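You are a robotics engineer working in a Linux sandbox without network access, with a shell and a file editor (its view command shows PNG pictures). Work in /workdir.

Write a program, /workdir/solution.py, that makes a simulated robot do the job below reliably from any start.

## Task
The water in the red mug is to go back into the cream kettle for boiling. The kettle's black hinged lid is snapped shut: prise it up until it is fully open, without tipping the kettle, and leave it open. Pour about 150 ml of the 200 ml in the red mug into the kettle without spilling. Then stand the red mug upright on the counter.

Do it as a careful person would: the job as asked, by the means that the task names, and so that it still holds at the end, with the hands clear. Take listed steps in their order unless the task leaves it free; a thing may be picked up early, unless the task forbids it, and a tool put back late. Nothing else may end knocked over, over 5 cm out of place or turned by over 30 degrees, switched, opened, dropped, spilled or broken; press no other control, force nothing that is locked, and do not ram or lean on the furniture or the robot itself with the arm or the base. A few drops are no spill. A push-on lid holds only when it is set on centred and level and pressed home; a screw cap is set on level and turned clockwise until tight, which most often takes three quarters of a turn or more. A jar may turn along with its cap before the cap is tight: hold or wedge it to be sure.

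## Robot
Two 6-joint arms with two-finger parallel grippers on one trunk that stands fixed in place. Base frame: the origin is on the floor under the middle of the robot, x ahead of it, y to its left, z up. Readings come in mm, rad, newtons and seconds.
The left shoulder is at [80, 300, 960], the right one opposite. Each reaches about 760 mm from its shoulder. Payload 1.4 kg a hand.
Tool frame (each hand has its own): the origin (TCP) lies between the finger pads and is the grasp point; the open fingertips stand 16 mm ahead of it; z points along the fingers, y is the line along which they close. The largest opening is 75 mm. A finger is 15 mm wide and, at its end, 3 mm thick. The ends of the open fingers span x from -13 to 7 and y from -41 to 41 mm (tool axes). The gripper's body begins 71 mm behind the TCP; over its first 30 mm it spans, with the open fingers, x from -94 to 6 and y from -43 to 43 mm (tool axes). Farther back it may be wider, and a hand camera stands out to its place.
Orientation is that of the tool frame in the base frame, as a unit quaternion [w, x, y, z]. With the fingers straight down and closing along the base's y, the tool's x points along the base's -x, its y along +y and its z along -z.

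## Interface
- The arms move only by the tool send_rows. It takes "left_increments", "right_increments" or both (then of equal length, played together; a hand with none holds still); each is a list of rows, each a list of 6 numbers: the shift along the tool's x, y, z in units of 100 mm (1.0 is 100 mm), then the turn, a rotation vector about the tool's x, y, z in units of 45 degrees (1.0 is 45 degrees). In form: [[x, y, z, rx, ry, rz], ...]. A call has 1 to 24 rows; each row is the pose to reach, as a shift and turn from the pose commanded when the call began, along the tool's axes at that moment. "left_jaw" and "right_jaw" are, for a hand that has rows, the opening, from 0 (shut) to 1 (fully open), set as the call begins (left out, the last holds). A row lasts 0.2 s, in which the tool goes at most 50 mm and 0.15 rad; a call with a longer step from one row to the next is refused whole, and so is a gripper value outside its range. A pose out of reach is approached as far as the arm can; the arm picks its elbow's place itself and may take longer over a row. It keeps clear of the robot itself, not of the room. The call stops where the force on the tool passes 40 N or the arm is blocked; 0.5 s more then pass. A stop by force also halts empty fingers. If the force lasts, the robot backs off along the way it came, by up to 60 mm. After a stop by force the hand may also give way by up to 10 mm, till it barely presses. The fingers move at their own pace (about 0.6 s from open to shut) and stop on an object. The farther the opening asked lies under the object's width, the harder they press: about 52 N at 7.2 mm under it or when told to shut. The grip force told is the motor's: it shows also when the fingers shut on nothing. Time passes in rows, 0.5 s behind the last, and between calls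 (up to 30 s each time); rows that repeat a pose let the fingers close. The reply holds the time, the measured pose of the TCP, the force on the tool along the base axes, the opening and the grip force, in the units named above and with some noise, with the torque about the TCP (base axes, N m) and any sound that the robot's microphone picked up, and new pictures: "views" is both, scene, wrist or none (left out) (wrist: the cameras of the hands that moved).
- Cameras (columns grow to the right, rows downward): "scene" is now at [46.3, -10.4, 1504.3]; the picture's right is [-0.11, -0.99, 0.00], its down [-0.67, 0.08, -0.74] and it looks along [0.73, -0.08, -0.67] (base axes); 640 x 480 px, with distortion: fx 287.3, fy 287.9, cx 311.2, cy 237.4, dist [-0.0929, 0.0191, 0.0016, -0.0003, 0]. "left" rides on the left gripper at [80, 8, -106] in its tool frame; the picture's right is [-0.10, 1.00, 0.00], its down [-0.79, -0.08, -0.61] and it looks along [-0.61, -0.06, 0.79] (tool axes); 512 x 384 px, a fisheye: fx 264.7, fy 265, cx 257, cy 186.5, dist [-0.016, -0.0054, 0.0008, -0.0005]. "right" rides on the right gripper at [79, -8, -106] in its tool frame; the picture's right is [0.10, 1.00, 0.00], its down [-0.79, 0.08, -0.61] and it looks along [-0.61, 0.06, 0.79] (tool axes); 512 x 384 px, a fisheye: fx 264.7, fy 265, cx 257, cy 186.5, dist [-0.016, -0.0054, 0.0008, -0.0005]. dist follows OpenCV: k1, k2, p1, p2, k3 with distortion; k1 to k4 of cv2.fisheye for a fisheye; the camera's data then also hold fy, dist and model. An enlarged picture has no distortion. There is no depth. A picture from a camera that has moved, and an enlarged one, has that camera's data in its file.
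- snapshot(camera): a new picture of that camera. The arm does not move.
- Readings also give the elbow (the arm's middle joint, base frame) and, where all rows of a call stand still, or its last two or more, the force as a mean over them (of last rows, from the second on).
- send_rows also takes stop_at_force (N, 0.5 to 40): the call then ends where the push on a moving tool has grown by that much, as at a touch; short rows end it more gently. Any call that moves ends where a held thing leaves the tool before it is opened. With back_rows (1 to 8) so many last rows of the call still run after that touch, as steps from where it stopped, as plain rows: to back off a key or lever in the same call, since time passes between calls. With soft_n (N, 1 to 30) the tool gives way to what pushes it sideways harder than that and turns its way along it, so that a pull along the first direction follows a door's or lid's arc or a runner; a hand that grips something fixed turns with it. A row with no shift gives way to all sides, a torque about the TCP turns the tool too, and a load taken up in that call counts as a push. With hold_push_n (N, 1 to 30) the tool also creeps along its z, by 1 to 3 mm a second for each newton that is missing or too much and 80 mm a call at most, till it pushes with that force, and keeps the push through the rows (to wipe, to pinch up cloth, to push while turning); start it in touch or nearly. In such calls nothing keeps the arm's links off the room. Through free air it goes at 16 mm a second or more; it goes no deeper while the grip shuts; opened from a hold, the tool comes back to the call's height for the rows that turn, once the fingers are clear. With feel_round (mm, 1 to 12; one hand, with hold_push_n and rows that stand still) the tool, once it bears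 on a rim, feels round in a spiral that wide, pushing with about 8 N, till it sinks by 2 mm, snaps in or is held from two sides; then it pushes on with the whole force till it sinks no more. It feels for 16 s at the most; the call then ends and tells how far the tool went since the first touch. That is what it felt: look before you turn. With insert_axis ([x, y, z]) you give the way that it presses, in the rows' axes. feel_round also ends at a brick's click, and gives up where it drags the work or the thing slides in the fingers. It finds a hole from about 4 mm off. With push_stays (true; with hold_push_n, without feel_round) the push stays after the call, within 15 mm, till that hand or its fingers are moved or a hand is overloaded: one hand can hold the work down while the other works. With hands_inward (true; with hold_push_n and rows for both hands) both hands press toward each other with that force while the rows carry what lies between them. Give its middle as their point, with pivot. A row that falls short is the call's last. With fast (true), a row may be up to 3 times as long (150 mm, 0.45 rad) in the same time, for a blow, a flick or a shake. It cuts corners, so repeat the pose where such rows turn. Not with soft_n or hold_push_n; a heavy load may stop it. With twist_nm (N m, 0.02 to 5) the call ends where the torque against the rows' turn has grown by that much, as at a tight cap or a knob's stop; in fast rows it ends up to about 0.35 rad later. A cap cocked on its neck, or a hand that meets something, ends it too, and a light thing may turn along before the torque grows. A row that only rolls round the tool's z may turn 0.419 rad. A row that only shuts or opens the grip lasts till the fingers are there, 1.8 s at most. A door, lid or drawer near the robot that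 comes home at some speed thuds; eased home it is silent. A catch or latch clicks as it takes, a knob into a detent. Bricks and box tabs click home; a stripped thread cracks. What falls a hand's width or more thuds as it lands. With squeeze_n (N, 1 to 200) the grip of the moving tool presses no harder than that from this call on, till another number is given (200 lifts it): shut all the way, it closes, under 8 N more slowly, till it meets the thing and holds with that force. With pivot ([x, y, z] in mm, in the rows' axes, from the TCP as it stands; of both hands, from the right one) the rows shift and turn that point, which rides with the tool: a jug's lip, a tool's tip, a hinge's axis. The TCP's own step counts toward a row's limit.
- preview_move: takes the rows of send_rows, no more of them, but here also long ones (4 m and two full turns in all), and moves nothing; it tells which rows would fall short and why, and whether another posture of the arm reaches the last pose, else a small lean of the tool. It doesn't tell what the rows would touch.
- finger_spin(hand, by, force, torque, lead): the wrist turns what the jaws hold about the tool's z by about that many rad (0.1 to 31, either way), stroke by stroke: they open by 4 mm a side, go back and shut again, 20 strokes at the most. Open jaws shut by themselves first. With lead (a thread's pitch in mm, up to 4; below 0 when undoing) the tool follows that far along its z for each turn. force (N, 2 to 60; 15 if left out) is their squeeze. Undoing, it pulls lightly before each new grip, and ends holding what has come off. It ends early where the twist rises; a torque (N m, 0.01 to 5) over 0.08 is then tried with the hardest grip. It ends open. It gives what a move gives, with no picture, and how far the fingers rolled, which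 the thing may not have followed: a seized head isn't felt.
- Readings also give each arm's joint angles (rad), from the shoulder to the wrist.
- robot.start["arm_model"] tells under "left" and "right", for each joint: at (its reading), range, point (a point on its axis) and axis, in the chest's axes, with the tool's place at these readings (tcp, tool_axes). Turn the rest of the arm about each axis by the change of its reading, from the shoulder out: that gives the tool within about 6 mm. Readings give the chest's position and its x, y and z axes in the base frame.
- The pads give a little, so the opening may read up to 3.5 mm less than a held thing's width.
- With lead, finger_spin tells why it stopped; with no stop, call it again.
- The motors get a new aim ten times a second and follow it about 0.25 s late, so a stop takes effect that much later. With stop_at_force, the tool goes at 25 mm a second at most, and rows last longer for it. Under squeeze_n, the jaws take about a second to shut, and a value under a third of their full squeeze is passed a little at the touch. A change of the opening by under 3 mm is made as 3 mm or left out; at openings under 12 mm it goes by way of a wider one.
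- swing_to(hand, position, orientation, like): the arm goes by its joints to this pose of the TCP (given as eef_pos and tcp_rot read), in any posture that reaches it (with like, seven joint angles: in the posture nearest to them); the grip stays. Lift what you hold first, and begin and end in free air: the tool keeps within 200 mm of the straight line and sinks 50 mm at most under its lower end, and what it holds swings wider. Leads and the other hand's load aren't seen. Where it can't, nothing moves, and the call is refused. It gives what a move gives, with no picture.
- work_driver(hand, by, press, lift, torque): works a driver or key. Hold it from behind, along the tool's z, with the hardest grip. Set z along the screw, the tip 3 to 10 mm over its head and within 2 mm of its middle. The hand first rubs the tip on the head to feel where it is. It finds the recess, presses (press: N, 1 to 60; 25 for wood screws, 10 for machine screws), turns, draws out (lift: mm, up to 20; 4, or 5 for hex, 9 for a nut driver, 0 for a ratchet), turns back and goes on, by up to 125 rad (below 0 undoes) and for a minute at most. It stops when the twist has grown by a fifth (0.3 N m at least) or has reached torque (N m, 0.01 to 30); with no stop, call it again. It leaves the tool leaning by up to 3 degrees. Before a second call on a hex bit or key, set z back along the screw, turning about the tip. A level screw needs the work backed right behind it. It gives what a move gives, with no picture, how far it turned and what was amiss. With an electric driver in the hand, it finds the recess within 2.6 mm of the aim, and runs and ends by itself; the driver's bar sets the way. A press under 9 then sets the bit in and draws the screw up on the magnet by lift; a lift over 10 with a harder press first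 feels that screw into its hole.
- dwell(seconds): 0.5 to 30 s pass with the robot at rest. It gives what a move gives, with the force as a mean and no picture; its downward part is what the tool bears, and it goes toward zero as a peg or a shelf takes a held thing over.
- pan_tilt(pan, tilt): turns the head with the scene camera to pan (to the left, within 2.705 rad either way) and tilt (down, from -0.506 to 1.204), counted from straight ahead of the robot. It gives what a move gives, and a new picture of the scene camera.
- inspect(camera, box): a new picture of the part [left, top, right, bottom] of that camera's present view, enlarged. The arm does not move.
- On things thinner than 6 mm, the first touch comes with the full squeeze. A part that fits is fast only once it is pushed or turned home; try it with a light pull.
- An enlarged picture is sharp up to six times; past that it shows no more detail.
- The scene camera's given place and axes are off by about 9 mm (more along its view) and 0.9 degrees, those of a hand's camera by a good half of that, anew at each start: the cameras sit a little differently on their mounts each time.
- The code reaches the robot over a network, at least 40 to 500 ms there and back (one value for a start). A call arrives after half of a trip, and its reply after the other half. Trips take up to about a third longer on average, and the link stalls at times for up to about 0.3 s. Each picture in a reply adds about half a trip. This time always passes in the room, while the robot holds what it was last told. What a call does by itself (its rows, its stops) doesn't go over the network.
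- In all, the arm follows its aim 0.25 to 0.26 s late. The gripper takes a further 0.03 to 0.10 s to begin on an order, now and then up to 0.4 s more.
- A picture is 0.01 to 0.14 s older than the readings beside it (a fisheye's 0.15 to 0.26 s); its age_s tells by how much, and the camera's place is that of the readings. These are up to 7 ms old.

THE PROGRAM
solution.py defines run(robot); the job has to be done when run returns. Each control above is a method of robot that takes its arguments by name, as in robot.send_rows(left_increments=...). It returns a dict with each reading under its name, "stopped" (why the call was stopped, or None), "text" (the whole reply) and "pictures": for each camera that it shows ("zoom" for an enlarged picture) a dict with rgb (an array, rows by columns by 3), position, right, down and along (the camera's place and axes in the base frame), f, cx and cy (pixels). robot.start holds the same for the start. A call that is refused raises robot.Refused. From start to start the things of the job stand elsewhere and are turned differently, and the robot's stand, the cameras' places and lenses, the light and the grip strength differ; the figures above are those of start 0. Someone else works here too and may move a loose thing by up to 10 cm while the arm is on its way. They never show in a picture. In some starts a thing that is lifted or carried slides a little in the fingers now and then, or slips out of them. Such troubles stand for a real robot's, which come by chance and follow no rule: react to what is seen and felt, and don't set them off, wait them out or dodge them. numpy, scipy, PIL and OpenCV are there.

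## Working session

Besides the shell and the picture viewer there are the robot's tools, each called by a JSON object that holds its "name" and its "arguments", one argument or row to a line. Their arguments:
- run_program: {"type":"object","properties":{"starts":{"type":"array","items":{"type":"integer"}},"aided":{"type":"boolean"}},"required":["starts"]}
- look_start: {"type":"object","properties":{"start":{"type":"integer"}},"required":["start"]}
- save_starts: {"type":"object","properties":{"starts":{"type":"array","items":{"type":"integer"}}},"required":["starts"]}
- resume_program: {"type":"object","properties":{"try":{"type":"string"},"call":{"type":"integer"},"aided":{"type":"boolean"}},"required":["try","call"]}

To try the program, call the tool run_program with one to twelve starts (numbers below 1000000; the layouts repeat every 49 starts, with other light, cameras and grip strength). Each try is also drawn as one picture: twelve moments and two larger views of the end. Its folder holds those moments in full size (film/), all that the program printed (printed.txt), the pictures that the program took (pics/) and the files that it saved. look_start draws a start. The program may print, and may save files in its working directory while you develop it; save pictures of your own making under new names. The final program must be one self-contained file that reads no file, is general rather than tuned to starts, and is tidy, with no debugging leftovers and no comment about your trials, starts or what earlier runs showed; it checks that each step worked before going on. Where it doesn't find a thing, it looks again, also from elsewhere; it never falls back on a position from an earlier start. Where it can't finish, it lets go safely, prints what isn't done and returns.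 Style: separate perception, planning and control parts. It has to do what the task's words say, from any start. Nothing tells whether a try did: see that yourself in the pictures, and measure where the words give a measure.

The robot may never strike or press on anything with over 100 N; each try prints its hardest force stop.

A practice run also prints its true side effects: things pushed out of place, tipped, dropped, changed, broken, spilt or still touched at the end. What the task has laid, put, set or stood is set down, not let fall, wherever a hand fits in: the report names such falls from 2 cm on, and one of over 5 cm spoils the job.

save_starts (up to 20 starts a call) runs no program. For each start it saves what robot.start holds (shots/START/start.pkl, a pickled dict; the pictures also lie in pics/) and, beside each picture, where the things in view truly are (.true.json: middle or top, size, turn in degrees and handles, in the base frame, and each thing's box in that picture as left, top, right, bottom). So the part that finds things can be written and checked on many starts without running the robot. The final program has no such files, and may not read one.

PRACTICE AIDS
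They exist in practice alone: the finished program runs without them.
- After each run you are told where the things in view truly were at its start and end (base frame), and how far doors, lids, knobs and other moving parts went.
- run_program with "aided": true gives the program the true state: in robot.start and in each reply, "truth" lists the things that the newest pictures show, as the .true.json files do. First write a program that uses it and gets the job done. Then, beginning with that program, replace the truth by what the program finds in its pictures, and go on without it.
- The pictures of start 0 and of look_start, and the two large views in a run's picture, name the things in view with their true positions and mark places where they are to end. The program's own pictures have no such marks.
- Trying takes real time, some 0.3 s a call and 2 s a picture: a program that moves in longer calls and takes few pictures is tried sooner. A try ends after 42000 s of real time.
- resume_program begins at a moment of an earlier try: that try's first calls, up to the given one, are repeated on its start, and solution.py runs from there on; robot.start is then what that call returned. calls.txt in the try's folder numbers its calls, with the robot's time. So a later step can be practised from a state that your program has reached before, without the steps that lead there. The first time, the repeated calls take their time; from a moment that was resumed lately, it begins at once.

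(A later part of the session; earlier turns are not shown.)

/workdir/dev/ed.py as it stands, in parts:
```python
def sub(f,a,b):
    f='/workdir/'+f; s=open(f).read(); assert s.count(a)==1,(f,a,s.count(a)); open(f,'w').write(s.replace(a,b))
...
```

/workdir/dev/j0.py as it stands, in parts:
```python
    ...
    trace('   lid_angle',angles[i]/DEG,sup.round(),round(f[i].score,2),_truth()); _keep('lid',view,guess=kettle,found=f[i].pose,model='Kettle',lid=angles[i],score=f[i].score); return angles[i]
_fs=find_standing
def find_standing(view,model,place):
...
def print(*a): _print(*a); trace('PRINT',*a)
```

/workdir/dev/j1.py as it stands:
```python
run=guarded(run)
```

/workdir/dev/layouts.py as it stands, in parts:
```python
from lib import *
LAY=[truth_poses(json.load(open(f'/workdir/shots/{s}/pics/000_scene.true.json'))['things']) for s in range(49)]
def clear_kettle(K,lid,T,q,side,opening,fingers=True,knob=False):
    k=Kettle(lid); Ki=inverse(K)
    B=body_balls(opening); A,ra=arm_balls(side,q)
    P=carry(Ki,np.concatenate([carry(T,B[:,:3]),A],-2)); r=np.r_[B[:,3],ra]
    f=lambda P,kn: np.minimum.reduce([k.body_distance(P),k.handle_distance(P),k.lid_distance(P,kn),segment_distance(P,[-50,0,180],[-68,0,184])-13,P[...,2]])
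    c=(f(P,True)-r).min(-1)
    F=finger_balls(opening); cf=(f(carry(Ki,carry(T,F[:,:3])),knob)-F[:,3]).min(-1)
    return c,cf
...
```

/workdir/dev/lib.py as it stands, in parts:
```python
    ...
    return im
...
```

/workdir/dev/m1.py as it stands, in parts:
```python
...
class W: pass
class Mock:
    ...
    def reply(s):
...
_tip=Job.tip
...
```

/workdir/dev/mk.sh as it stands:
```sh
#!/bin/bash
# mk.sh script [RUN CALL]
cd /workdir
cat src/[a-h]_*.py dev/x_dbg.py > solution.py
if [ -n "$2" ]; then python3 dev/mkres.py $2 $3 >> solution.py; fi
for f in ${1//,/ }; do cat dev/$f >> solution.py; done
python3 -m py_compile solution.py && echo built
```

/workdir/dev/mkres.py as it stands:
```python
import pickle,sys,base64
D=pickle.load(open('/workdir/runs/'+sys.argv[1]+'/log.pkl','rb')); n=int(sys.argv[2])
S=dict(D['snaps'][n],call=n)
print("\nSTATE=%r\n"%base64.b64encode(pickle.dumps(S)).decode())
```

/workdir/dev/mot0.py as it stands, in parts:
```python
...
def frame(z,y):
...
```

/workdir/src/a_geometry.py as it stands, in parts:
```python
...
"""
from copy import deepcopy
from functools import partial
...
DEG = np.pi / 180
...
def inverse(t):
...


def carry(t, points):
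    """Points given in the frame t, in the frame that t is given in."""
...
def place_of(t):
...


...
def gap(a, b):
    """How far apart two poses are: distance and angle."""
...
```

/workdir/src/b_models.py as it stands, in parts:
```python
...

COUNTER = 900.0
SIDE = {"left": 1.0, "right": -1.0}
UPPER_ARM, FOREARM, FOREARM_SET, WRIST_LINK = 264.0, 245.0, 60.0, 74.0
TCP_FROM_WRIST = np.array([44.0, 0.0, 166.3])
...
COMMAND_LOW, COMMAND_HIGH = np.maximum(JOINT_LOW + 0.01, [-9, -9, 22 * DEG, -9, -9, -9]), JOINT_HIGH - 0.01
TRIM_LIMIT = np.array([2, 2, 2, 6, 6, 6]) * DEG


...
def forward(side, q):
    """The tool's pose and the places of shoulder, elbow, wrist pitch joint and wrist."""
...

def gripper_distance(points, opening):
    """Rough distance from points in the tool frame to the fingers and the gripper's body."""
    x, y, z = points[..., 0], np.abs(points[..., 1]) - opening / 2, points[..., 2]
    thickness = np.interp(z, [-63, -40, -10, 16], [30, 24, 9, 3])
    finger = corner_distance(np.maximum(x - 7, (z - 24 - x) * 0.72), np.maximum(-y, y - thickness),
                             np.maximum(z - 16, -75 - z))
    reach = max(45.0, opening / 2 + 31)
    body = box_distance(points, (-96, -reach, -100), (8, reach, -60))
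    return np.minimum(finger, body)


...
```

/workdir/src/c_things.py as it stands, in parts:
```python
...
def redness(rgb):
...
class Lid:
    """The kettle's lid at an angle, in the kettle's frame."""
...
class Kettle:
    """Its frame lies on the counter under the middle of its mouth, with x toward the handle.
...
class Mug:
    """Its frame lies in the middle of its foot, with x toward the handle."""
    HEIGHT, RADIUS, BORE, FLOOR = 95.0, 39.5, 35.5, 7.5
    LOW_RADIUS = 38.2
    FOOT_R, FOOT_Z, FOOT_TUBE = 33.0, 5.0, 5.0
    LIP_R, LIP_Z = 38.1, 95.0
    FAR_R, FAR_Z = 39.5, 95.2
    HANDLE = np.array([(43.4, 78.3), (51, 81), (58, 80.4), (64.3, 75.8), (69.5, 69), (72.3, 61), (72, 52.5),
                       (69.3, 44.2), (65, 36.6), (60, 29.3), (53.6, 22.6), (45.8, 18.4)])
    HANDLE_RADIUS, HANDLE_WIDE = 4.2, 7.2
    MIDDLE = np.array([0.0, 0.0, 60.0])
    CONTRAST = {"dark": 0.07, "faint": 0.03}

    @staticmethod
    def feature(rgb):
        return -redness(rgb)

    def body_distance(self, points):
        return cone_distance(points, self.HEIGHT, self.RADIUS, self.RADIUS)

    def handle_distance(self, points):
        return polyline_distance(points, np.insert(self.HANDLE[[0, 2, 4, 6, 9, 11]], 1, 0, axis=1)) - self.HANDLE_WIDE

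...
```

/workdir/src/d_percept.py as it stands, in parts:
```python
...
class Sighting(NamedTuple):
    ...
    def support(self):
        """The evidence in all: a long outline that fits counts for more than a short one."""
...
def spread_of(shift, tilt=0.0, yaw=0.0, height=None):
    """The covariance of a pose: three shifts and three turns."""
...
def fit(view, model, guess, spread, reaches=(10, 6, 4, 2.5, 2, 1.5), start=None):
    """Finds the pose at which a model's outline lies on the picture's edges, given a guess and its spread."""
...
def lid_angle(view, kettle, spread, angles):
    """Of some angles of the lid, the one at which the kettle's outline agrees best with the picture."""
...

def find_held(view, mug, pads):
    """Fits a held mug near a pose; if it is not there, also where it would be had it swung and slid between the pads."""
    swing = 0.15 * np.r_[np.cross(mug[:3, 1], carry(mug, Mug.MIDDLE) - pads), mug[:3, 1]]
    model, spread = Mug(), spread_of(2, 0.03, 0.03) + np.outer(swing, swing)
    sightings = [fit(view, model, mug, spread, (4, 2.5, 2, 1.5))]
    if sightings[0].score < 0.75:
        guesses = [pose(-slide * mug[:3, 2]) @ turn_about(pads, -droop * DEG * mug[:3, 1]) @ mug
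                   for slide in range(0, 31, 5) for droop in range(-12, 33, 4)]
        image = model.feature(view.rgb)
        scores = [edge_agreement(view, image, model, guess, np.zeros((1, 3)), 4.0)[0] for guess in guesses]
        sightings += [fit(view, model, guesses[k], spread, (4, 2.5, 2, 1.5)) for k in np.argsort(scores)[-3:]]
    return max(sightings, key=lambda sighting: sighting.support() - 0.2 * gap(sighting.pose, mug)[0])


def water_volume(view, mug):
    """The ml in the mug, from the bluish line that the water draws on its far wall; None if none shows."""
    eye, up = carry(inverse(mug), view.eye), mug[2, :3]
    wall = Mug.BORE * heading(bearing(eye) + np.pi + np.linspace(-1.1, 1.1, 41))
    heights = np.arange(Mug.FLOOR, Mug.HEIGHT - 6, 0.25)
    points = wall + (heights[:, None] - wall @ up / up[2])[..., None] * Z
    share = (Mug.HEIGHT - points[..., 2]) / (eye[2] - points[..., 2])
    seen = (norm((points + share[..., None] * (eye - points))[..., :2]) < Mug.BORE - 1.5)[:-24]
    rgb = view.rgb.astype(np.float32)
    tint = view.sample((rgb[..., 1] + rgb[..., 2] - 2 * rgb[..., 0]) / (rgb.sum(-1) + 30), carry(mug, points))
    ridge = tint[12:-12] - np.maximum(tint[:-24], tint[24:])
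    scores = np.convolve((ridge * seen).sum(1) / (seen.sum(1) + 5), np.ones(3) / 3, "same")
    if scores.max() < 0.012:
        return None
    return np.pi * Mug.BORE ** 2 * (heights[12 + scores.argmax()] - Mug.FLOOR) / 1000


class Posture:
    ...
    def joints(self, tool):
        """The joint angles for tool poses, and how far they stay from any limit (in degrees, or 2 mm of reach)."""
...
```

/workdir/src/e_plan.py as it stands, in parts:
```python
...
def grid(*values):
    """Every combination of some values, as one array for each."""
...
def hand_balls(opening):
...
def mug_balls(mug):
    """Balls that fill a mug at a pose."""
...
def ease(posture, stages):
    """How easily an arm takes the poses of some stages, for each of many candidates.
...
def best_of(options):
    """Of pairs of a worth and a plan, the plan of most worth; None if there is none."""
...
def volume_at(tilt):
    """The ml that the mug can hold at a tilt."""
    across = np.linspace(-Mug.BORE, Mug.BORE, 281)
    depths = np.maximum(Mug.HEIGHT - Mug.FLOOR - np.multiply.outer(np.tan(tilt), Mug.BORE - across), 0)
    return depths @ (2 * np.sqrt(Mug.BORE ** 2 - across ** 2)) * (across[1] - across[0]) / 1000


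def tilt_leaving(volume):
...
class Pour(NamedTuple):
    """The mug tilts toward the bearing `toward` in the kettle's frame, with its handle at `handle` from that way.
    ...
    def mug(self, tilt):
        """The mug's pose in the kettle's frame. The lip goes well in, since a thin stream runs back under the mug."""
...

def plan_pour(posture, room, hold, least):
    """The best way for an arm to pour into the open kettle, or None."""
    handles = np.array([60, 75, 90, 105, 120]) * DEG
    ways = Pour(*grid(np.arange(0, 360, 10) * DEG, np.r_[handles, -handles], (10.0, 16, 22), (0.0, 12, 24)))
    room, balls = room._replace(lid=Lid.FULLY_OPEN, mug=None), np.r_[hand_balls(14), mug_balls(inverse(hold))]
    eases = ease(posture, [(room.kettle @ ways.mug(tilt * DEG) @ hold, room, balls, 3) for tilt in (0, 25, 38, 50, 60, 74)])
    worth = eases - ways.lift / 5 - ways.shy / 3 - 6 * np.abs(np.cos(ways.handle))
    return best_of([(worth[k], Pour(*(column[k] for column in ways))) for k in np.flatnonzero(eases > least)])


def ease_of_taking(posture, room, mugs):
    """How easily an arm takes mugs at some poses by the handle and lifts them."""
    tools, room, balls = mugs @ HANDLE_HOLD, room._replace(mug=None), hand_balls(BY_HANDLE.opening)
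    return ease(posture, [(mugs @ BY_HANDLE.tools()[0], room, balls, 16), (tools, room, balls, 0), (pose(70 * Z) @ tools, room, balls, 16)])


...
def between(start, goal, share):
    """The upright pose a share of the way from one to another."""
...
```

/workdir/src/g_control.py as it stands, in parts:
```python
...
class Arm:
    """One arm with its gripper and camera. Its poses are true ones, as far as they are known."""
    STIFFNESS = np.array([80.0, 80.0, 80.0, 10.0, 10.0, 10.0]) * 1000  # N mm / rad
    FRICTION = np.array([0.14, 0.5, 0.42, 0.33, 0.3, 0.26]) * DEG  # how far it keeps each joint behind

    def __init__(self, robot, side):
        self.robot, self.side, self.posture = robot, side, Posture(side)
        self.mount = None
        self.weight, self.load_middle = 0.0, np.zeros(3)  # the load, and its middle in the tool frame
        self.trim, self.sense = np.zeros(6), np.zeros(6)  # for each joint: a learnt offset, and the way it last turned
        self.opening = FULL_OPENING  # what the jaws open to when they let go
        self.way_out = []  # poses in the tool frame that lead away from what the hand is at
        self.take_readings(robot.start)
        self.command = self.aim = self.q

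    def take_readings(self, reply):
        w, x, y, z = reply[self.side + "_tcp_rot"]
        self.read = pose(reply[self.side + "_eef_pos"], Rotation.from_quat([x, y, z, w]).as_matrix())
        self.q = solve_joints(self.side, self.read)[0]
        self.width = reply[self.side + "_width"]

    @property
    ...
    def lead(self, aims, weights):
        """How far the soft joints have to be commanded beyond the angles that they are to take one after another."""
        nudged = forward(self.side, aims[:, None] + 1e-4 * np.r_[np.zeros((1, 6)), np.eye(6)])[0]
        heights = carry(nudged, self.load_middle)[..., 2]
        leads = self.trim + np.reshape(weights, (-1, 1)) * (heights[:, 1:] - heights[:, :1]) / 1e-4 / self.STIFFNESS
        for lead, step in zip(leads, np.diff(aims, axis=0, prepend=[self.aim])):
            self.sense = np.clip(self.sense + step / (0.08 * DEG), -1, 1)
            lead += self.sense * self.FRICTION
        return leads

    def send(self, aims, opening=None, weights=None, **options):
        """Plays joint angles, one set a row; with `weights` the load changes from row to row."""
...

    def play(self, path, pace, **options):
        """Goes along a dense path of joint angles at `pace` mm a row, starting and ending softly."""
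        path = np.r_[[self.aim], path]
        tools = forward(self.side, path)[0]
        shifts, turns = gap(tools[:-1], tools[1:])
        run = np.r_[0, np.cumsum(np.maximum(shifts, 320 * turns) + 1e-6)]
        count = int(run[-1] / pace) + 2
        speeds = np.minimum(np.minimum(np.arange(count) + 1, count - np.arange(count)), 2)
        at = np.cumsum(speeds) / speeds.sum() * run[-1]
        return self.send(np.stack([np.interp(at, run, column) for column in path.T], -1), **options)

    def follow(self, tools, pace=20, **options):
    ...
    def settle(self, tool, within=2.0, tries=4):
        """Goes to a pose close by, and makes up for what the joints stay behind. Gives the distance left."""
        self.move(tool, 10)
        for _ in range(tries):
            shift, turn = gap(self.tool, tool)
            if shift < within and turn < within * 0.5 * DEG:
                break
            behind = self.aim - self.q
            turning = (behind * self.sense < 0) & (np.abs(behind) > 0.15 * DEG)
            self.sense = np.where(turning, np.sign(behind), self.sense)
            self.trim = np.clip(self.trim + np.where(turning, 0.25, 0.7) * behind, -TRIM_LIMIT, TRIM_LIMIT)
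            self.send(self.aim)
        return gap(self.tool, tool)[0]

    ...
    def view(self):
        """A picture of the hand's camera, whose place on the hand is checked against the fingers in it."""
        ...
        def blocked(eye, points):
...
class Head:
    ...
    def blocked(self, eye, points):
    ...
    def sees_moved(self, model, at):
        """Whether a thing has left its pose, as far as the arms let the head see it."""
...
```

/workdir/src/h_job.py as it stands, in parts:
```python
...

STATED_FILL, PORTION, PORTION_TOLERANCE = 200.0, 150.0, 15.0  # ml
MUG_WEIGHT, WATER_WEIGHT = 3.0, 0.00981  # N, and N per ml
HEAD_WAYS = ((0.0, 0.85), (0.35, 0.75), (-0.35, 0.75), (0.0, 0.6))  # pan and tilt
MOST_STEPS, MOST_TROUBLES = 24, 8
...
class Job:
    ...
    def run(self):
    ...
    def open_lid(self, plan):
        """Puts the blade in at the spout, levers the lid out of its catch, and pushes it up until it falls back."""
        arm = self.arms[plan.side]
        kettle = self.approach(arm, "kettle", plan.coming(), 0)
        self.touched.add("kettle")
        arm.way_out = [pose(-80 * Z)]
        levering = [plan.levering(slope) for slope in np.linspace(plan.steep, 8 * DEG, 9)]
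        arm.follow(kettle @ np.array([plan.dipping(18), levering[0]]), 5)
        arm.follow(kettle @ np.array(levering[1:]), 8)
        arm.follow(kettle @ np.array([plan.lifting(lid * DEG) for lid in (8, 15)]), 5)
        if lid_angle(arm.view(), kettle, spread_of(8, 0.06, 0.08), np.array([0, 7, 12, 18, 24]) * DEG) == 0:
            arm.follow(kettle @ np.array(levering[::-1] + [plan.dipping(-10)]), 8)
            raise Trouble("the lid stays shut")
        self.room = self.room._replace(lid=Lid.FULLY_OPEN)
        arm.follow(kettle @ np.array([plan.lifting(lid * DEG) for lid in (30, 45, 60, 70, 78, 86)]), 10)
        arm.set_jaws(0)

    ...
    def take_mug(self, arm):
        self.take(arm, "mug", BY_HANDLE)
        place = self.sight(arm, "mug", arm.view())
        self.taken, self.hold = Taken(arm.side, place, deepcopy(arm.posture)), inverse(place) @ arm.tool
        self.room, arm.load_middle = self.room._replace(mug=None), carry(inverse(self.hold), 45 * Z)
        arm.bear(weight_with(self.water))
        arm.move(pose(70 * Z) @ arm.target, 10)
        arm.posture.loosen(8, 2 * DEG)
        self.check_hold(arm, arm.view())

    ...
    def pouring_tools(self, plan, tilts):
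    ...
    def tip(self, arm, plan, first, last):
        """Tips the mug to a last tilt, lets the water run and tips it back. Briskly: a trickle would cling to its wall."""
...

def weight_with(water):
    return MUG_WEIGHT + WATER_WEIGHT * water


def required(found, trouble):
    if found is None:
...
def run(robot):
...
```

View /workdir/out/v1.png

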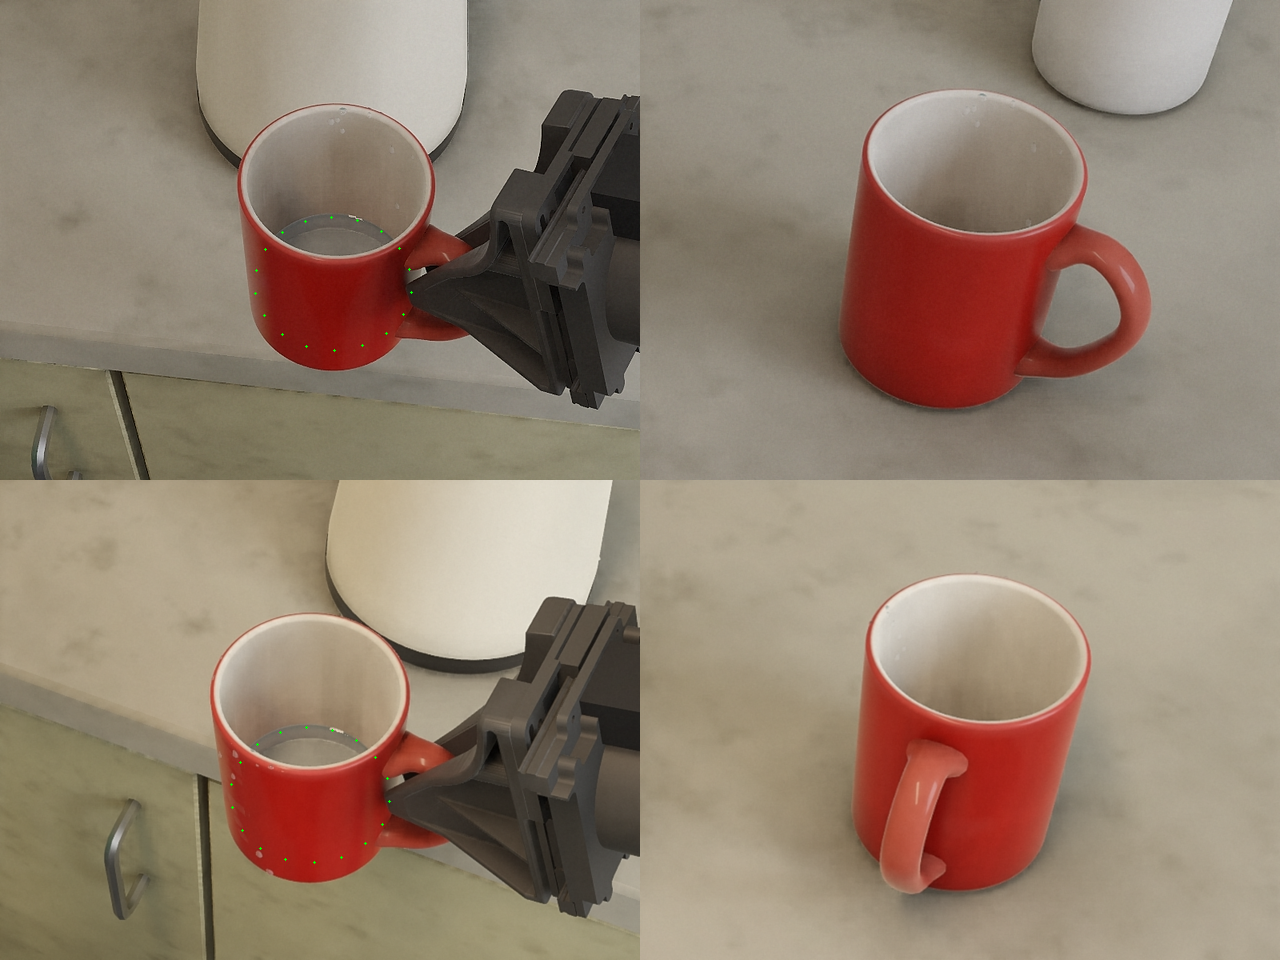

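```bash
cd /workdir; cat dev/ed.py; cat dev/m1.py | head -150; cat dev/mall.sh
```

```text
def sub(f,a,b):
    f='/workdir/'+f; s=open(f).read(); assert s.count(a)==1,(f,a,s.count(a)); open(f,'w').write(s.replace(a,b))
def between(f,a,b,new):
    f='/workdir/'+f; s=open(f).read(); assert s.count(a)==1,(f,a,s.count(a)); i=s.index(a); j=s.index(b,i) if b else len(s); open(f,'w').write(s[:i]+new+s[j:])
# kinematic mock of the whole job
from layouts import *
import traceback
rng=np.random.default_rng(0)
class W: pass
class Mock:
    class Refused(Exception): pass
    def __init__(s,start):
        st=pickle.load(open(f'shots/{start}/start.pkl','rb')); s.T={}; s.w={h:75. for h in SIDE}; s.clock=0; s.n=0; s.wet=0
        for h in SIDE:
            w,x,y,z=st[h+'_tcp_rot']; s.T[h]=pose(st[h+'_eef_pos'],Rotation.from_quat([x,y,z,w]).as_matrix())
        s.start=s.reply()
    def reply(s):
        r=dict(stopped=None)
        for h in SIDE:
            x,y,z,w=Rotation.from_matrix(s.T[h][:3,:3]).as_quat(); r.update({h+'_eef_pos':place_of(s.T[h]),h+'_tcp_rot':[w,x,y,z],h+'_width':s.w[h]})
        return r
    def send_rows(s,**k):
        for h in SIDE:
            if h+'_increments' in k:
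                rows=np.array(k[h+'_increments']); assert len(rows)<=24; s.clock+=0.2*len(rows)+0.7; s.n+=1
                if W.job.taken: s.wet+=0.2*len(rows)+0.7
                P=pose(rows[:,:3]*100,rotation(rows[:,3:]*45*DEG)); a,b=gap(np.r_[[np.eye(4)],P[:-1]],P); assert a.max()<=50 and b.max()<=0.15
                s.T[h]=s.T[h]@P[-1]
                if h+'_jaw' in k: s.w[h]=k[h+'_jaw']*75
        return s.reply()
Arm.lead=lambda s,q,w: 0*q+0*np.reshape(w,(-1,1))
Arm.view=lambda s: s.send([s.aim]*2)
Arm.sight=lambda s,v,m,e,sp,least=0: e
def grip(s,a,b): s.send([s.aim]*6,(a+b)/2)
Arm.grip=grip
Arm.holding=lambda s,v,h: pose((-2.5,0,2.5))@HANDLE_HOLD@pose(axes=rotation(-W.droop*DEG*Y))
def set_down(s,tool): s.settle(pose(25*Z)@tool,3); s.move(tool,5); s.bear(0.); s.move(tool,5); return gap(s.tool,tool)[0]
Arm.set_down=set_down
class Wide: eye=np.array([46.,-10,1504])
def turn(s,*a): s.wide=Wide
Head.turn=turn
def noisy(T,k=1): return upright(place_of(T)+k*np.r_[W.bias+rng.normal(size=2)*2,0],yaw_of(T)+k*rng.normal()*1*DEG)
Head.find_kettle=lambda s:(noisy(W.K),W.lid)
Head.find_mug=lambda s:(noisy(W.M),200.)
Head.find_front=lambda s:W.front+W.bias[0]
Head.sees_moved=lambda s,*a:False
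Head.read_water=lambda s,m:50.
import lib
lib.lid_angle=lambda *a: 0.3
_slide=Job.slide
def slide(s,name,plan):
    old=getattr(s.room,name); _slide(s,name,plan); goal=plan.goal; k='K' if name=='kettle' else 'M'; T=getattr(W,k)
    got=between(old,goal,rng.uniform(0.88,1.0)); setattr(W,k,upright(place_of(T)+place_of(got)-place_of(old),yaw_of(T)+yaw_of(got)-yaw_of(old))); W.log.append(f'{k}{plan.side[0]}{"h" if plan.grasp is BY_HANDLE else ""}{wrap(yaw_of(goal)-yaw_of(old))/DEG:+.0f}/{gap(goal,old)[0]:.0f}')
Job.slide=slide
_ol=Job.open_lid
def ol(s,p): _ol(s,p); W.lid=Lid.FULLY_OPEN; W.log.append(f'lid{p.side[0]}{p.askew()/DEG:.0f}/{p.steep/DEG:.0f}')
Job.open_lid=ol
_tip=Job.tip
def tip(s,a,p,*x): _tip(s,a,p,*x); W.log.append(f'tip{a.side[0]}{(np.array(p)/[DEG,DEG,1,1]).round().astype(int)}')
Job.tip=tip
_sw=Job.show_water
def sw(s,a):
    r=_sw(s,a)
    if r is None: W.log.append('NOSHOW')
    return r
Job.show_water=sw
import builtins
lib.print=lambda *a: W.log.append(' '.join(map(str,a)))
seed=int(os.environ.get('SEED',0))
for st in map(int,sys.argv[1:]):
    rng=np.random.default_rng(st+100*seed); W.K,W.M=LAY[st]; W.lid=0.; W.front=FRONT[st]; W.log=[]; W.bias=rng.normal(size=2)*9; W.droop=rng.uniform(6,14); t=time.time(); r=Mock(st); W.job=Job(r)
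    try: W.job.run(); res='ok'
    except Trouble as e: res=f'GIVE UP {e}'
    except Exception: res=' / '.join(traceback.format_exc().strip().split('\n')[-3:])
    K0=LAY[st][0]
    builtins.print(st,res,' '.join(W.log),f'| K {norm(carry(W.K,28*X)-carry(K0,28*X)):.0f} {gap(W.K,K0)[1]/DEG:.0f} | {r.clock:.0f}s wet {r.wet:.0f} n {r.n} cpu {time.time()-t:.0f}',flush=True)
#!/bin/bash
cd /workdir; export OMP_NUM_THREADS=1 OPENBLAS_NUM_THREADS=1
dev/r m1 $(seq 0 2 48) > out/m1a.txt 2>&1 & dev/r m1 $(seq 1 2 48) > out/m1b.txt 2>&1; wait; cat out/m1a.txt out/m1b.txt | sort -n | cut -c1-330
```

```bash
cd /workdir/dev; python3 - <<'EOF'
from ed import *
sub('src/b_models.py','''TRIM_LIMIT = np.array([2, 2, 2, 6, 6, 6]) * DEG
''','''STIFFNESS = np.array([80.0, 80.0, 80.0, 10.0, 10.0, 10.0]) * 1000  # N mm / rad
''')
sub('src/b_models.py','''def gripper_distance(''','''def sag(side, q, weight, middle):
    """How far the soft joints give way under a weight at a point of the tool frame."""
    nudged = forward(side, q[..., None, :] + 1e-4 * np.r_[np.zeros((1, 6)), np.eye(6)])[0]
    heights = carry(nudged, middle)[..., 2]
    return np.asarray(weight)[..., None] * (heights[..., :1] - heights[..., 1:]) / 1e-4 / STIFFNESS


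def gripper_distance(''')
sub('src/c_things.py','''    LOW_RADIUS = 38.2
''','''    LOW_RADIUS = 38.2
    ML_PER_MM, EMPTY_LINE = 3.6, 2.5  # the scale of the line that water draws on its wall
    WEIGHT, WEIGHT_PER_ML = 3.0, 0.00981  # N
''')
sub('src/c_things.py','''        return -redness(rgb)

''','''        return -redness(rgb)

    @classmethod
    def weight_with(cls, water):
        return cls.WEIGHT + cls.WEIGHT_PER_ML * water

''')
sub('src/d_percept.py','''    return np.pi * Mug.BORE ** 2 * (heights[12 + scores.argmax()] - Mug.FLOOR) / 1000''','''    return Mug.ML_PER_MM * (heights[12 + scores.argmax()] - Mug.EMPTY_LINE)''')
sub('src/d_percept.py','''def find_held(''','''def lid_rises(view, kettle):
    """Whether the kettle shows in a hand's view with its lid ajar, and not clearly better with the lid shut."""
    shut, *ajar = [fit(view, Kettle(lid * DEG), kettle, spread_of(8, 0.06, 0.08)).support() for lid in (0, 7, 12, 18, 24)]
    return max(ajar) > max(shut - 12, 0)


def find_held(''')
sub('src/e_plan.py','''    """The ml that the mug can hold at a tilt."""
    across = np.linspace(-Mug.BORE, Mug.BORE, 281)
    depths = np.maximum(Mug.HEIGHT - Mug.FLOOR - np.multiply.outer(np.tan(tilt), Mug.BORE - across), 0)
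''','''    """The ml that stay in the mug at a tilt, with the water standing a millimetre over the lip."""
    across, tilt = np.linspace(-Mug.BORE, Mug.BORE, 281), np.asarray(tilt)[..., None]
    depths = np.maximum(Mug.HEIGHT - Mug.FLOOR + 1 / np.cos(tilt) - np.tan(tilt) * (Mug.BORE - across), 0)
''')
between('src/e_plan.py','def plan_pour(','def ease_of_taking','''def hanging(posture, tools, hold):
    """How far the tool with the full mug lies from its command. At about 80 mm the robot takes the arm to be blocked."""
    q = posture.joints(tools)[0]
    commands = q - sag(posture.side, q, Mug.weight_with(STATED_FILL), carry(inverse(hold), Mug.CENTRE))
    return gap(forward(posture.side, commands)[0], tools)[0]


def plan_pour(posture, room, hold, least):
    """The best way for an arm to pour into the open kettle, or None."""
    handles = np.array([60, 75, 90, 105, 120]) * DEG
    ways = Pour(*grid(np.arange(0, 360, 10) * DEG, np.r_[handles, -handles], (10.0, 16, 22), (0.0, 12, 24)))
    room, balls = room._replace(lid=Lid.FULLY_OPEN, mug=None), np.r_[hand_balls(14), mug_balls(inverse(hold))]
    tools = np.array([room.kettle @ ways.mug(tilt * DEG) @ hold for tilt in (0, 25, 38, 50, 60, 74)])
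    eases = ease(posture, [(stage, room, balls, 3) for stage in tools])
    good = np.flatnonzero(eases > least)
    if not len(good):
        return None
    worth = (eases - ways.lift / 5 - ways.shy / 3 - 6 * np.abs(np.cos(ways.handle)))[good]
    worth -= 0.6 * np.maximum(hanging(posture, tools[:3, good], hold).max(0) - 55, 0)
    return Pour(*(column[good[worth.argmax()]] for column in ways))


''')
sub('src/c_things.py','''    MIDDLE = np.array([0.0, 0.0, 60.0])
''','''    MIDDLE, CENTRE = np.array([0.0, 0.0, 60.0]), np.array([0.0, 0.0, 45.0])  # of its outline, and of its weight
''')
sub('src/b_models.py','''COUNTER = 900.0
''','''COUNTER = 900.0
STATED_FILL, PORTION, PORTION_TOLERANCE = 200.0, 150.0, 15.0  # ml
''')
sub('src/h_job.py','''STATED_FILL, PORTION, PORTION_TOLERANCE = 200.0, 150.0, 15.0  # ml
MUG_WEIGHT, WATER_WEIGHT = 3.0, 0.00981  # N, and N per ml
''','')
sub('src/h_job.py','''def weight_with(water):
    return MUG_WEIGHT + WATER_WEIGHT * water


''','')
s=open('/workdir/src/h_job.py').read().replace('weight_with(','Mug.weight_with(').replace('carry(inverse(self.hold), 45 * Z)','carry(inverse(self.hold), Mug.CENTRE)'); open('/workdir/src/h_job.py','w').write(s)
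sub('src/h_job.py','''        if lid_angle(arm.view(), kettle, spread_of(8, 0.06, 0.08), np.array([0, 7, 12, 18, 24]) * DEG) == 0:
''','''        if not lid_rises(arm.view(), kettle) or self.head.sees_moved(Kettle(), kettle):
''')
sub('src/g_control.py','''    STIFFNESS = np.array([80.0, 80.0, 80.0, 10.0, 10.0, 10.0]) * 1000  # N mm / rad
    FRICTION = np.array([0.14, 0.5, 0.42, 0.33, 0.3, 0.26]) * DEG  # how far it keeps each joint behind
''','''    FRICTION = np.array([0.14, 0.5, 0.42, 0.33, 0.3, 0.26]) * DEG  # how far it keeps each joint behind
    TRIM_LIMIT = np.array([2, 2, 2, 6, 6, 6]) * DEG
    HEAVY, RAISE = 4.0, np.array([0, -0.4, -0.4, -0.7, 0, 0]) * DEG  # a load in N; joint turns that lift it a little
''')
sub('src/g_control.py','-TRIM_LIMIT, TRIM_LIMIT','-self.TRIM_LIMIT, self.TRIM_LIMIT')
sub('src/g_control.py','''        self.width = reply[self.side + "_width"]
''','''        self.width, self.joint_readings = reply[self.side + "_width"], reply[self.side + "_joint angles"]
''')
between('src/g_control.py','''        nudged = forward(''','''        for lead, step''','''        leads = self.trim - sag(self.side, aims, weights, self.load_middle)
''')
sub('src/g_control.py','''                self.command = self.aim = self.q
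                self.trim = np.zeros(6)
''','''                self.stay()
''')
sub('src/g_control.py','''    def play(self, path, pace, **options):
        """Goes along a dense path of joint angles at `pace` mm a row, starting and ending softly."""
''','''    def stay(self):
        """Commands the arm anew to where it is. A stop leaves its command unknown, and its load unbalanced."""
        self.trim, self.sense = np.zeros(6), np.zeros(6)
        self.command = self.aim = self.q
        command = np.clip(self.q - sag(self.side, self.q, self.weight, self.load_middle), COMMAND_LOW, COMMAND_HIGH)
        tool = forward(self.side, command)[0]
        x, y, z, w = Rotation.from_matrix(tool[:3, :3]).as_quat().tolist()
        with suppress(self.robot.Refused):
            self.take_readings(self.robot.swing_to(hand=self.side, position=place_of(tool).tolist(),
                                                   orientation=[w, x, y, z], like=list(self.joint_readings)))
            self.command = command

    def play(self, path, pace, **options):
        """Goes along a dense path of joint angles at `pace` mm a row, starting and ending softly.

        A heavy load arrives from above, so that friction helps to bear it.
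        """
''')
sub('src/g_control.py','''        return self.send(np.stack([np.interp(at, run, column) for column in path.T], -1), **options)
''','''        aims = np.stack([np.interp(at, run, column) for column in path.T], -1)
        if self.weight > self.HEAVY:
            aims = np.r_[aims, aims[[-1, -1]]] + np.outer(np.r_[at / run[-1], 0.5, 0], self.RAISE)
        return self.send(aims, **options)
''')
sub('src/g_control.py','''            turning = (behind * self.sense < 0) & (np.abs(behind) > 0.15 * DEG)
''','''            turning = (behind * self.sense < 0) & (np.abs(behind) > 0.15 * DEG) & (self.weight <= self.HEAVY)
''')
sub('src/g_control.py','''            self.send(self.aim)
        return gap''','''            self.play([self.aim], 10)
        return gap''')
sub('src/a_geometry.py','from copy import','from contextlib import suppress\nfrom copy import')
# mock and debug
sub('dev/m1.py',"h+'_width':s.w[h]}","h+'_width':s.w[h],h+'_joint angles':[0]*7}")
sub('dev/m1.py',"lib.lid_angle=lambda *a: 0.3","lib.lid_rises=lambda *a: True")
sub('dev/m1.py',"def tip(s,a,p,*x): _tip(s,a,p,*x); W.log.append(f'","def tip(s,a,p,*x): _tip(s,a,p,*x); W.log.append(f'hang{hanging(a.posture,s.pouring_tools(p,np.array([0,25,38])*DEG),s.hold).max():.0f} ")
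sub('dev/j0.py',"_fs=find_standing","""_lr=lid_rises
def lid_rises(view,kettle):
    lid_angle(view,kettle,spread_of(8,0.06,0.08),np.array([0,7,12,18,24])*DEG); return _lr(view,kettle)
_fs=find_standing""")
EOF
cd ..; cat > dev/y4.py <<'EOF'
from lib import *
print([ (t,round(float(volume_at(t*DEG)),1)) for t in (40,45,46,47,50,60,70,72.7,73.9,75)], tilt_leaving(200)/DEG, tilt_leaving(50)/DEG)
EOF
dev/r y4; time dev/mall.sh | cut -c1-170
```

```text
[(40, 233.6), (45, 211.4), (46, 206.5), (47, 201.5), (50, 185.0), (60, 122.9), (70, 68.5), (72.7, 55.8), (73.9, 50.5), (75, 45.8)] 47.28229733429092 74.0219194879799
0 ok Kl-70/25 lidl-25/66 Mr+70/70 hang55 tipl[ 0 90 10 12] Kl+70/25 | K 2 5 | 232s wet 49 n 106 cpu 10
1 ok lidr-25/66 hang56 tipr[ 0 90 10 12] | K 0 0 | 122s wet 47 n 58 cpu 5
2 ok Kl-60/0 lidl-25/66 Mr+100/108 hang57 tipl[ 0 90 10 12] Kl+59/3 | K 3 3 | 242s wet 51 n 110 cpu 10
3 ok lidr-30/66 Mr+30/0 hang52 tipl[10 90 10 12] | K 0 0 | 164s wet 53 n 75 cpu 7
4 ok lidl20/66 Ml+60/0 hang56 tipl[320 -90  10   0] | K 0 0 | 170s wet 57 n 78 cpu 7
5 ok lidl20/66 Mr-40/0 hang54 tipl[330 -90  10   0] | K 0 0 | 169s wet 59 n 77 cpu 7
6 ok lidl20/66 Mr-110/0 Mrh-30/0 hang54 tipl[320 -90  10   0] | K 0 0 | 209s wet 58 n 96 cpu 8
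7 ok lidl-10/55 Mr-60/110 hang68 tipr[330 -75  10   0] | K 0 0 | 168s wet 53 n 78 cpu 6
8 ok Kl-50/0 lidl-25/66 Mr+30/0 hang57 tipl[30 90 10  0] Kl+49/5 | K 4 2 | 234s wet 55 n 110 cpu 10
9 ok lidr-25/66 Mr+50/0 hang51 tipr[10 90 10 12] | K 0 0 | 158s wet 50 n 76 cpu 7
10 ok lidl15/66 Mr+60/0 hang56 tipl[330 -90  10   0] | K 0 0 | 171s wet 56 n 78 cpu 7
11 ok Kl-30/0 lidl-30/66 Mr+100/40 hang59 tipl[30 90 10  0] Kl+28/3 | K 2 3 | 236s wet 54 n 109 cpu 9
12 ok lidl-25/66 Mr+20/0 hang55 tipl[ 0 90 10 12] | K 0 0 | 164s wet 49 n 77 cpu 7
13 ok Kl-30/0 lidr-25/55 Mr+30/0 hang49 tipr[20 75 10  0] Kl+30/1 | K 1 3 | 221s wet 55 n 106 cpu 9
14 ok lidl-30/60 Mr+40/0 hang54 tipr[50 75 16  0] | K 0 0 | 162s wet 54 n 76 cpu 6
15 ok lidl-25/66 Mr-60/0 hang54 tipr[330 -75  10   0] | K 0 0 | 167s wet 51 n 78 cpu 7
16 ok lidr-30/50 Mr-80/0 hang54 tipr[10 75 10 12] | K 0 0 | 161s wet 51 n 74 cpu 6
17 ok Kl-20/0 lidl-25/66 hang57 tipl[ 0 90 10 12] Kl+18/3 | K 3 1 | 190s wet 50 n 90 cpu 7
18 ok Kr+70/0 lidl30/66 Mr+60/30 hang54 tipl[   0 -105   10   12] Kr-62/6 | K 4 4 | 245s wet 55 n 111 cpu 10
19 ok Kl-70/22 lidl-30/66 Mr-60/130 hang66 tipr[60 75 22  0] Kl+69/22 | K 1 3 | 236s wet 50 n 108 cpu 11
20 ok Kl-90/25 lidl-30/66 Mr+60/0 hang52 tipr[60 60 10 12] Kl+84/27 | K 5 3 | 244s wet 54 n 109 cpu 11
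21 ok Kl-20/0 lidl-25/66 hang55 tipr[60 60 16 12] Kl+19/5 | K 6 2 | 190s wet 50 n 90 cpu 7
22 ok lidr-30/55 hang56 tipr[20 75 10  0] | K 0 0 | 123s wet 51 n 58 cpu 5
23 ok Kl+100/18 lidl30/66 Mrh-20/136 hang56 tipl[  0 -90  10  12] Kl-94/7 | K 11 6 | 244s wet 57 n 110 cpu 9
24 ok Kl+90/55 lidl20/66 Mrh-70/0 hang54 tipl[320 -90  10   0] Kl-88/53 | K 9 8 | 250s wet 60 n 113 cpu 11
25 ok Kr+20/25 lidl30/66 Mr+40/0 hang57 tipl[  0 -90  10  12] Kr-19/17 | K 7 1 | 230s wet 57 n 107 cpu 9
26 ok lidl20/66 Mr-100/0 hang53 tipl[320 -90  10   0] | K 0 0 | 179s wet 62 n 80 cpu 7
27 ok lidr-30/50 Mr-40/0 hang59 tipr[10 75 10 12] | K 0 0 | 156s wet 50 n 75 cpu 7
28 ok lidl10/66 Mrh-80/40 hang55 tipl[330 -90  10   0] | K 0 0 | 185s wet 62 n 82 cpu 7
29 ok Kr+50/0 lidl30/66 Mr-120/20 hang60 tipl[330 -90  10   0] Kr-46/1 | K 1 1 | 244s wet 60 n 108 cpu 10
30 ok Kl-40/0 lidl-30/66 Mr+80/30 hang57 tipl[ 0 90 10 12] Kl+41/2 | K 2 1 | 235s wet 50 n 108 cpu 9
31 ok Kl+50/0 lidl25/66 hang57 tipl[330 -90  10   0] Kl-45/5 | K 4 2 | 210s wet 61 n 96 cpu 8
32 ok lidl-30/66 hang68 tipr[60 75 22  0] | K 0 0 | 133s wet 51 n 61 cpu 4
33 ok Kr+30/0 lidl25/66 Mr+80/0 hang55 tipl[330 -90  10   0] Kr-28/6 | K 6 1 | 239s wet 59 n 109 cpu 10
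34 ok lidl30/66 Mr-110/0 Mrh-50/0 hang52 tipl[  0 -90  10  12] | K 0 0 | 211s wet 57 n 97 cpu 9
35 ok lidr-30/50 Mr+60/0 hang51 tipr[20 75 16  0] | K 0 0 | 165s wet 54 n 77 cpu 7
36 ok lidl-15/66 hang55 tipr[320 -90  10   0] | K 0 0 | 130s wet 51 n 60 cpu 5
37 ok lidl-20/66 Mr+100/0 Mr+50/0 hang62 tipr[290 -75  22   0] | K 0 0 | 205s wet 56 n 94 cpu 8
38 ok lidl15/66 Mr-20/80 hang55 tipl[ 330 -105   10    0] | K 0 0 | 166s wet 57 n 78 cpu 6
39 ok lidl30/66 Mr-50/126 hang67 tipr[  0 -75  10   0] | K 0 0 | 165s wet 52 n 77 cpu 6
40 ok Kl-20/0 lidl-25/66 Ml+30/0 hang56 tipl[30 90 10  0] Kl+18/4 | K 5 3 | 226s wet 55 n 108 cpu 9
41 ok Kr+70/0 lidl25/66 Mr+40/60 hang55 tipl[  0 -90  10  12] Kr-66/3 | K 6 6 | 240s wet 56 n 109 cpu 10
42 ok lidl-20/66 Mr+110/100 Mr+20/10 hang51 tipl[ 30 105  10   0] | K 0 0 | 207s wet 54 n 95 cpu 10
43 ok Kl-50/25 lidr-30/60 Mr-20/0 hang50 tipr[20 75 10  0] Kl+47/26 | K 3 4 | 222s wet 50 n 106 cpu 11
44 ok lidl-10/55 Mr+20/98 hang50 tipl[40 90 10  0] | K 0 0 | 164s wet 50 n 78 cpu 6
45 ok lidl20/66 Mr+110/81 Mr+40/10 hang56 tipl[ 330 -105   10    0] | K 0 0 | 208s wet 59 n 95 cpu 9
46 ok lidr-30/60 Mr+70/0 hang52 tipr[30 75 10  0] | K 0 0 | 164s wet 54 n 77 cpu 6
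47 ok Kl-30/85 lidl-25/66 hang60 tipl[30 90 10  0] Kl+26/72 | K 9 2 | 197s wet 52 n 91 cpu 10
48 ok Kr+60/0 lidl30/66 Mrh-30/60 hang57 tipl[330 -90  10   0] Kr-56/2 | K 3 1 | 236s wet 56 n 109 cpu 10
real	3m17.810s
user	6m13.805s
sys	0m15.525s
```

```bash
cd /workdir/dev; python3 - <<'EOF'
from ed import *
between('src/e_plan.py','''    good = np.flatnonzero(eases > least)
''','def ease_of_taking','''    if eases.max() <= least:
        return None
    hangs = np.full(len(eases), np.inf)
    hangs[eases > least] = hanging(posture, tools[:3, eases > least], hold).max(0)
    worth = eases - 0.6 * np.maximum(hangs - 55, 0) - ways.lift / 5 - ways.shy / 3 - 6 * np.abs(np.cos(ways.handle))
    return best_of([(worth[k], Pour(*(column[k] for column in ways))) for k in np.flatnonzero(hangs < 84 - 3 * least)])


''')
EOF
cd ..; time dev/mall.sh | cut -c1-170 > out/mall.txt; grep -v "hang[45]" out/mall.txt; grep "^\(7\|19\|32\|39\) " out/mall.txt
```

```text
29 ok Kr+50/0 lidl30/66 Mr-120/20 hang60 tipl[330 -90  10   0] Kr-46/1 | K 1 1 | 244s wet 60 n 108 cpu 10
37 ok lidl-20/66 Mr+100/0 Mr+50/0 hang62 tipr[290 -75  22   0] | K 0 0 | 205s wet 56 n 94 cpu 8
47 ok Kl-30/85 lidl-25/66 hang60 tipl[30 90 10  0] Kl+26/72 | K 9 2 | 197s wet 52 n 91 cpu 10
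7 ok lidl-10/55 Mr-60/117 hang59 tipr[330 -60  10   0] | K 0 0 | 168s wet 52 n 78 cpu 6
19 ok Kl-70/22 lidl-30/66 Mr-60/130 hang54 tipr[260 -60  22   0] Kl+69/22 | K 1 3 | 238s wet 52 n 109 cpu 10
32 ok lidl-30/66 Mrh-80/81 hang57 tipl[ 0 90 10 12] | K 0 0 | 175s wet 51 n 80 cpu 6
39 ok lidl30/66 Mr-50/144 Mrh-80/10 hang53 tipl[330 -90  10   0] | K 0 0 | 210s wet 58 n 96 cpu 7
real	3m20.490s
user	6m18.407s
sys	0m15.778s
```

```bash
cd /workdir; dev/mk.sh j0.py,j1.py
```

```text
built
```

{"name": "run_program", "arguments": {
  "starts": [47,56,68,49],
  "aided": true
}}

```text
start 47: the program ran to its end; ended at 263 s after 134 calls; force stops 0; side effects: none; picture: runs/034_start47/film.png
truly, at the start (base frame, mm): kettle lid middle [604.0, 123.0, 1099.0], turned to -0.0 degrees (shut 0.0, open 82.0); mug middle [461.0, -81.0, 947.0], turned -177.0 degrees; kettle middle [605.0, 151.0, 998.0], turned 90.0 degrees; tea counter top [560.0, 50.0, 900.0], turned -90.0 degrees; sponge middle [500.0, 580.0, 916.0]; parts carton middle [548.0, -294.0, 533.0], turned -93.0 degrees; left tea cupboard door middle [395.0, 445.0, 477.0], turned to 0.0 degrees (shut 0.0, open 100.0)
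truly, at the end (base frame, mm): kettle lid middle [599.0, 165.0, 1156.0], turned to 81.8 degrees (shut 0.0, open 82.0); mug middle [462.0, -84.0, 947.0], turned -178.0 degrees; kettle middle [597.0, 144.0, 998.0], turned 83.0 degrees; tea counter top [560.0, 50.0, 900.0], turned -90.0 degrees; sponge middle [500.0, 580.0, 916.0]
truly, parts that move: kettle lid turns from 0 (shut) to 82 (open) degrees: -0 at the start, -0 to 82 on the way, 81.8 at the end; left tea cupboard door turns from 0 (shut) to 100 (open) degrees: 0 at the start, 0 to 0 on the way, 0 at the end
Done: the lid is open, about 150 ml are in the kettle and the mug stands on the counter.

start 56: the program ran to its end; ended at 350 s after 178 calls; force stops 0; side effects: none; picture: runs/034_start56/film.png
truly, at the start (base frame, mm): kettle lid middle [551.0, 188.0, 1099.0], turned to -0.0 degrees (shut 0.0, open 82.0); mug middle [683.0, -161.0, 947.0], turned -63.0 degrees; kettle middle [579.0, 187.0, 998.0], turned -2.0 degrees; tea counter top [660.0, -50.0, 900.0], turned -90.0 degrees; sponge middle [600.0, 480.0, 916.0]; kettle switch middle [600.0, 90.0, 922.0], turned to -0.0 degrees (shut 0.0, open 14.0); left tea cupboard door middle [495.0, 345.0, 477.0], turned to 0.0 degrees (shut 0.0, open 100.0); parts carton middle [648.0, -394.0, 533.0], turned -93.0 degrees; mug middle [850.0, -273.0, 947.0], turned 38.0 degrees
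truly, at the end (base frame, mm): kettle lid middle [606.0, 187.0, 1156.0], turned to 82.0 degrees (shut 0.0, open 82.0); mug middle [538.0, -134.0, 947.0], turned 152.0 degrees; kettle middle [584.0, 187.0, 998.0], turned -2.0 degrees; tea counter top [660.0, -50.0, 900.0], turned -90.0 degrees; sponge middle [600.0, 480.0, 916.0]
truly, parts that move: kettle lid turns from 0 (shut) to 82 (open) degrees: -0 at the start, -0 to 82 on the way, 82 at the end; kettle switch turns from 0 (shut) to 14 (open) degrees: -0 at the start, -0 to -0 on the way, 0 at the end; left tea cupboard door turns from 0 (shut) to 100 (open) degrees: 0 at the start, 0 to 0 on the way, 0 at the end
Trouble: the mug cannot be poured as it lies in the hand.
Done: the lid is open, about 150 ml are in the kettle and the mug stands on the counter.

start 68: the program ran to its end; ended at 389 s after 215 calls; force stops 0; side effects: none; picture: runs/034_start68/film.png
truly, at the start (base frame, mm): kettle lid middle [598.0, 156.0, 1099.0], turned to -0.0 degrees (shut 0.0, open 82.0); mug middle [700.0, -208.0, 947.0], turned -68.0 degrees; kettle middle [579.0, 177.0, 998.0], turned 134.0 degrees; tea counter top [660.0, -150.0, 900.0], turned -90.0 degrees; sponge middle [600.0, 380.0, 916.0]; kettle switch middle [633.0, 261.0, 922.0], turned to -0.0 degrees (shut 0.0, open 14.0); left tea cupboard door middle [495.0, 245.0, 477.0], turned to 0.0 degrees (shut 0.0, open 100.0); middle tea cupboard door middle [495.0, -230.0, 477.0], turned to 0.0 degrees (shut 0.0, open 100.0); mug middle [850.0, -288.0, 947.0], turned 38.0 degrees
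truly, at the end (base frame, mm): kettle lid middle [568.0, 191.0, 1156.0], turned to 81.8 degrees (shut 0.0, open 82.0); mug middle [564.0, -124.0, 947.0], turned 155.0 degrees; kettle middle [581.0, 174.0, 998.0], turned 128.0 degrees; tea counter top [660.0, -150.0, 900.0], turned -90.0 degrees; sponge middle [600.0, 380.0, 916.0]
truly, parts that move: kettle lid turns from 0 (shut) to 82 (open) degrees: -0 at the start, -0 to 82 on the way, 81.8 at the end; kettle switch turns from 0 (shut) to 14 (open) degrees: -0 at the start, -0 to -0 on the way, 0 at the end; left tea cupboard door turns from 0 (shut) to 100 (open) degrees: 0 at the start, 0 to 0 on the way, 0 at the end; middle tea cupboard door turns from 0 (shut) to 100 (open) degrees: 0 at the start, 0 to 0 on the way, 0 at the end
Done: the lid is open, about 150 ml are in the kettle and the mug stands on the counter.

start 49: the program ran to its end; ended at 408 s after 203 calls; force stops 0; side effects: none; picture: runs/034_start49/film.png
truly, at the start (base frame, mm): kettle lid middle [580.0, 157.0, 1099.0], turned to -0.0 degrees (shut 0.0, open 82.0); mug middle [578.0, -57.0, 947.0], turned 64.0 degrees; kettle middle [563.0, 180.0, 998.0], turned 127.0 degrees; tea counter top [510.0, 100.0, 900.0], turned -90.0 degrees; kettle switch middle [626.0, 257.0, 922.0], turned to -0.0 degrees (shut 0.0, open 14.0); sponge middle [450.0, 630.0, 916.0]; coffee machine switch middle [645.0, -608.0, 923.0], turned to -7.0 degrees (shut -7.0, open 7.0)
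truly, at the end (base frame, mm): kettle lid middle [554.0, 201.0, 1156.0], turned to 81.8 degrees (shut 0.0, open 82.0); mug middle [506.0, -144.0, 947.0], turned 109.0 degrees; kettle middle [566.0, 182.0, 998.0], turned 122.0 degrees; tea counter top [510.0, 100.0, 900.0], turned -90.0 degrees; sponge middle [450.0, 630.0, 916.0]
truly, parts that move: kettle lid turns from 0 (shut) to 82 (open) degrees: -0 at the start, -0 to 82 on the way, 81.8 at the end; kettle switch turns from 0 (shut) to 14 (open) degrees: -0 at the start, -0 to -0 on the way, 0 at the end; coffee machine switch turns from -7 (shut) to 7 (open) degrees: -7 at the start, -7 to -7 on the way, -7 at the end
Trouble: the mug has slid in the fingers.
Done: the lid is open, about 150 ml are in the kettle and the mug stands on the counter.
```

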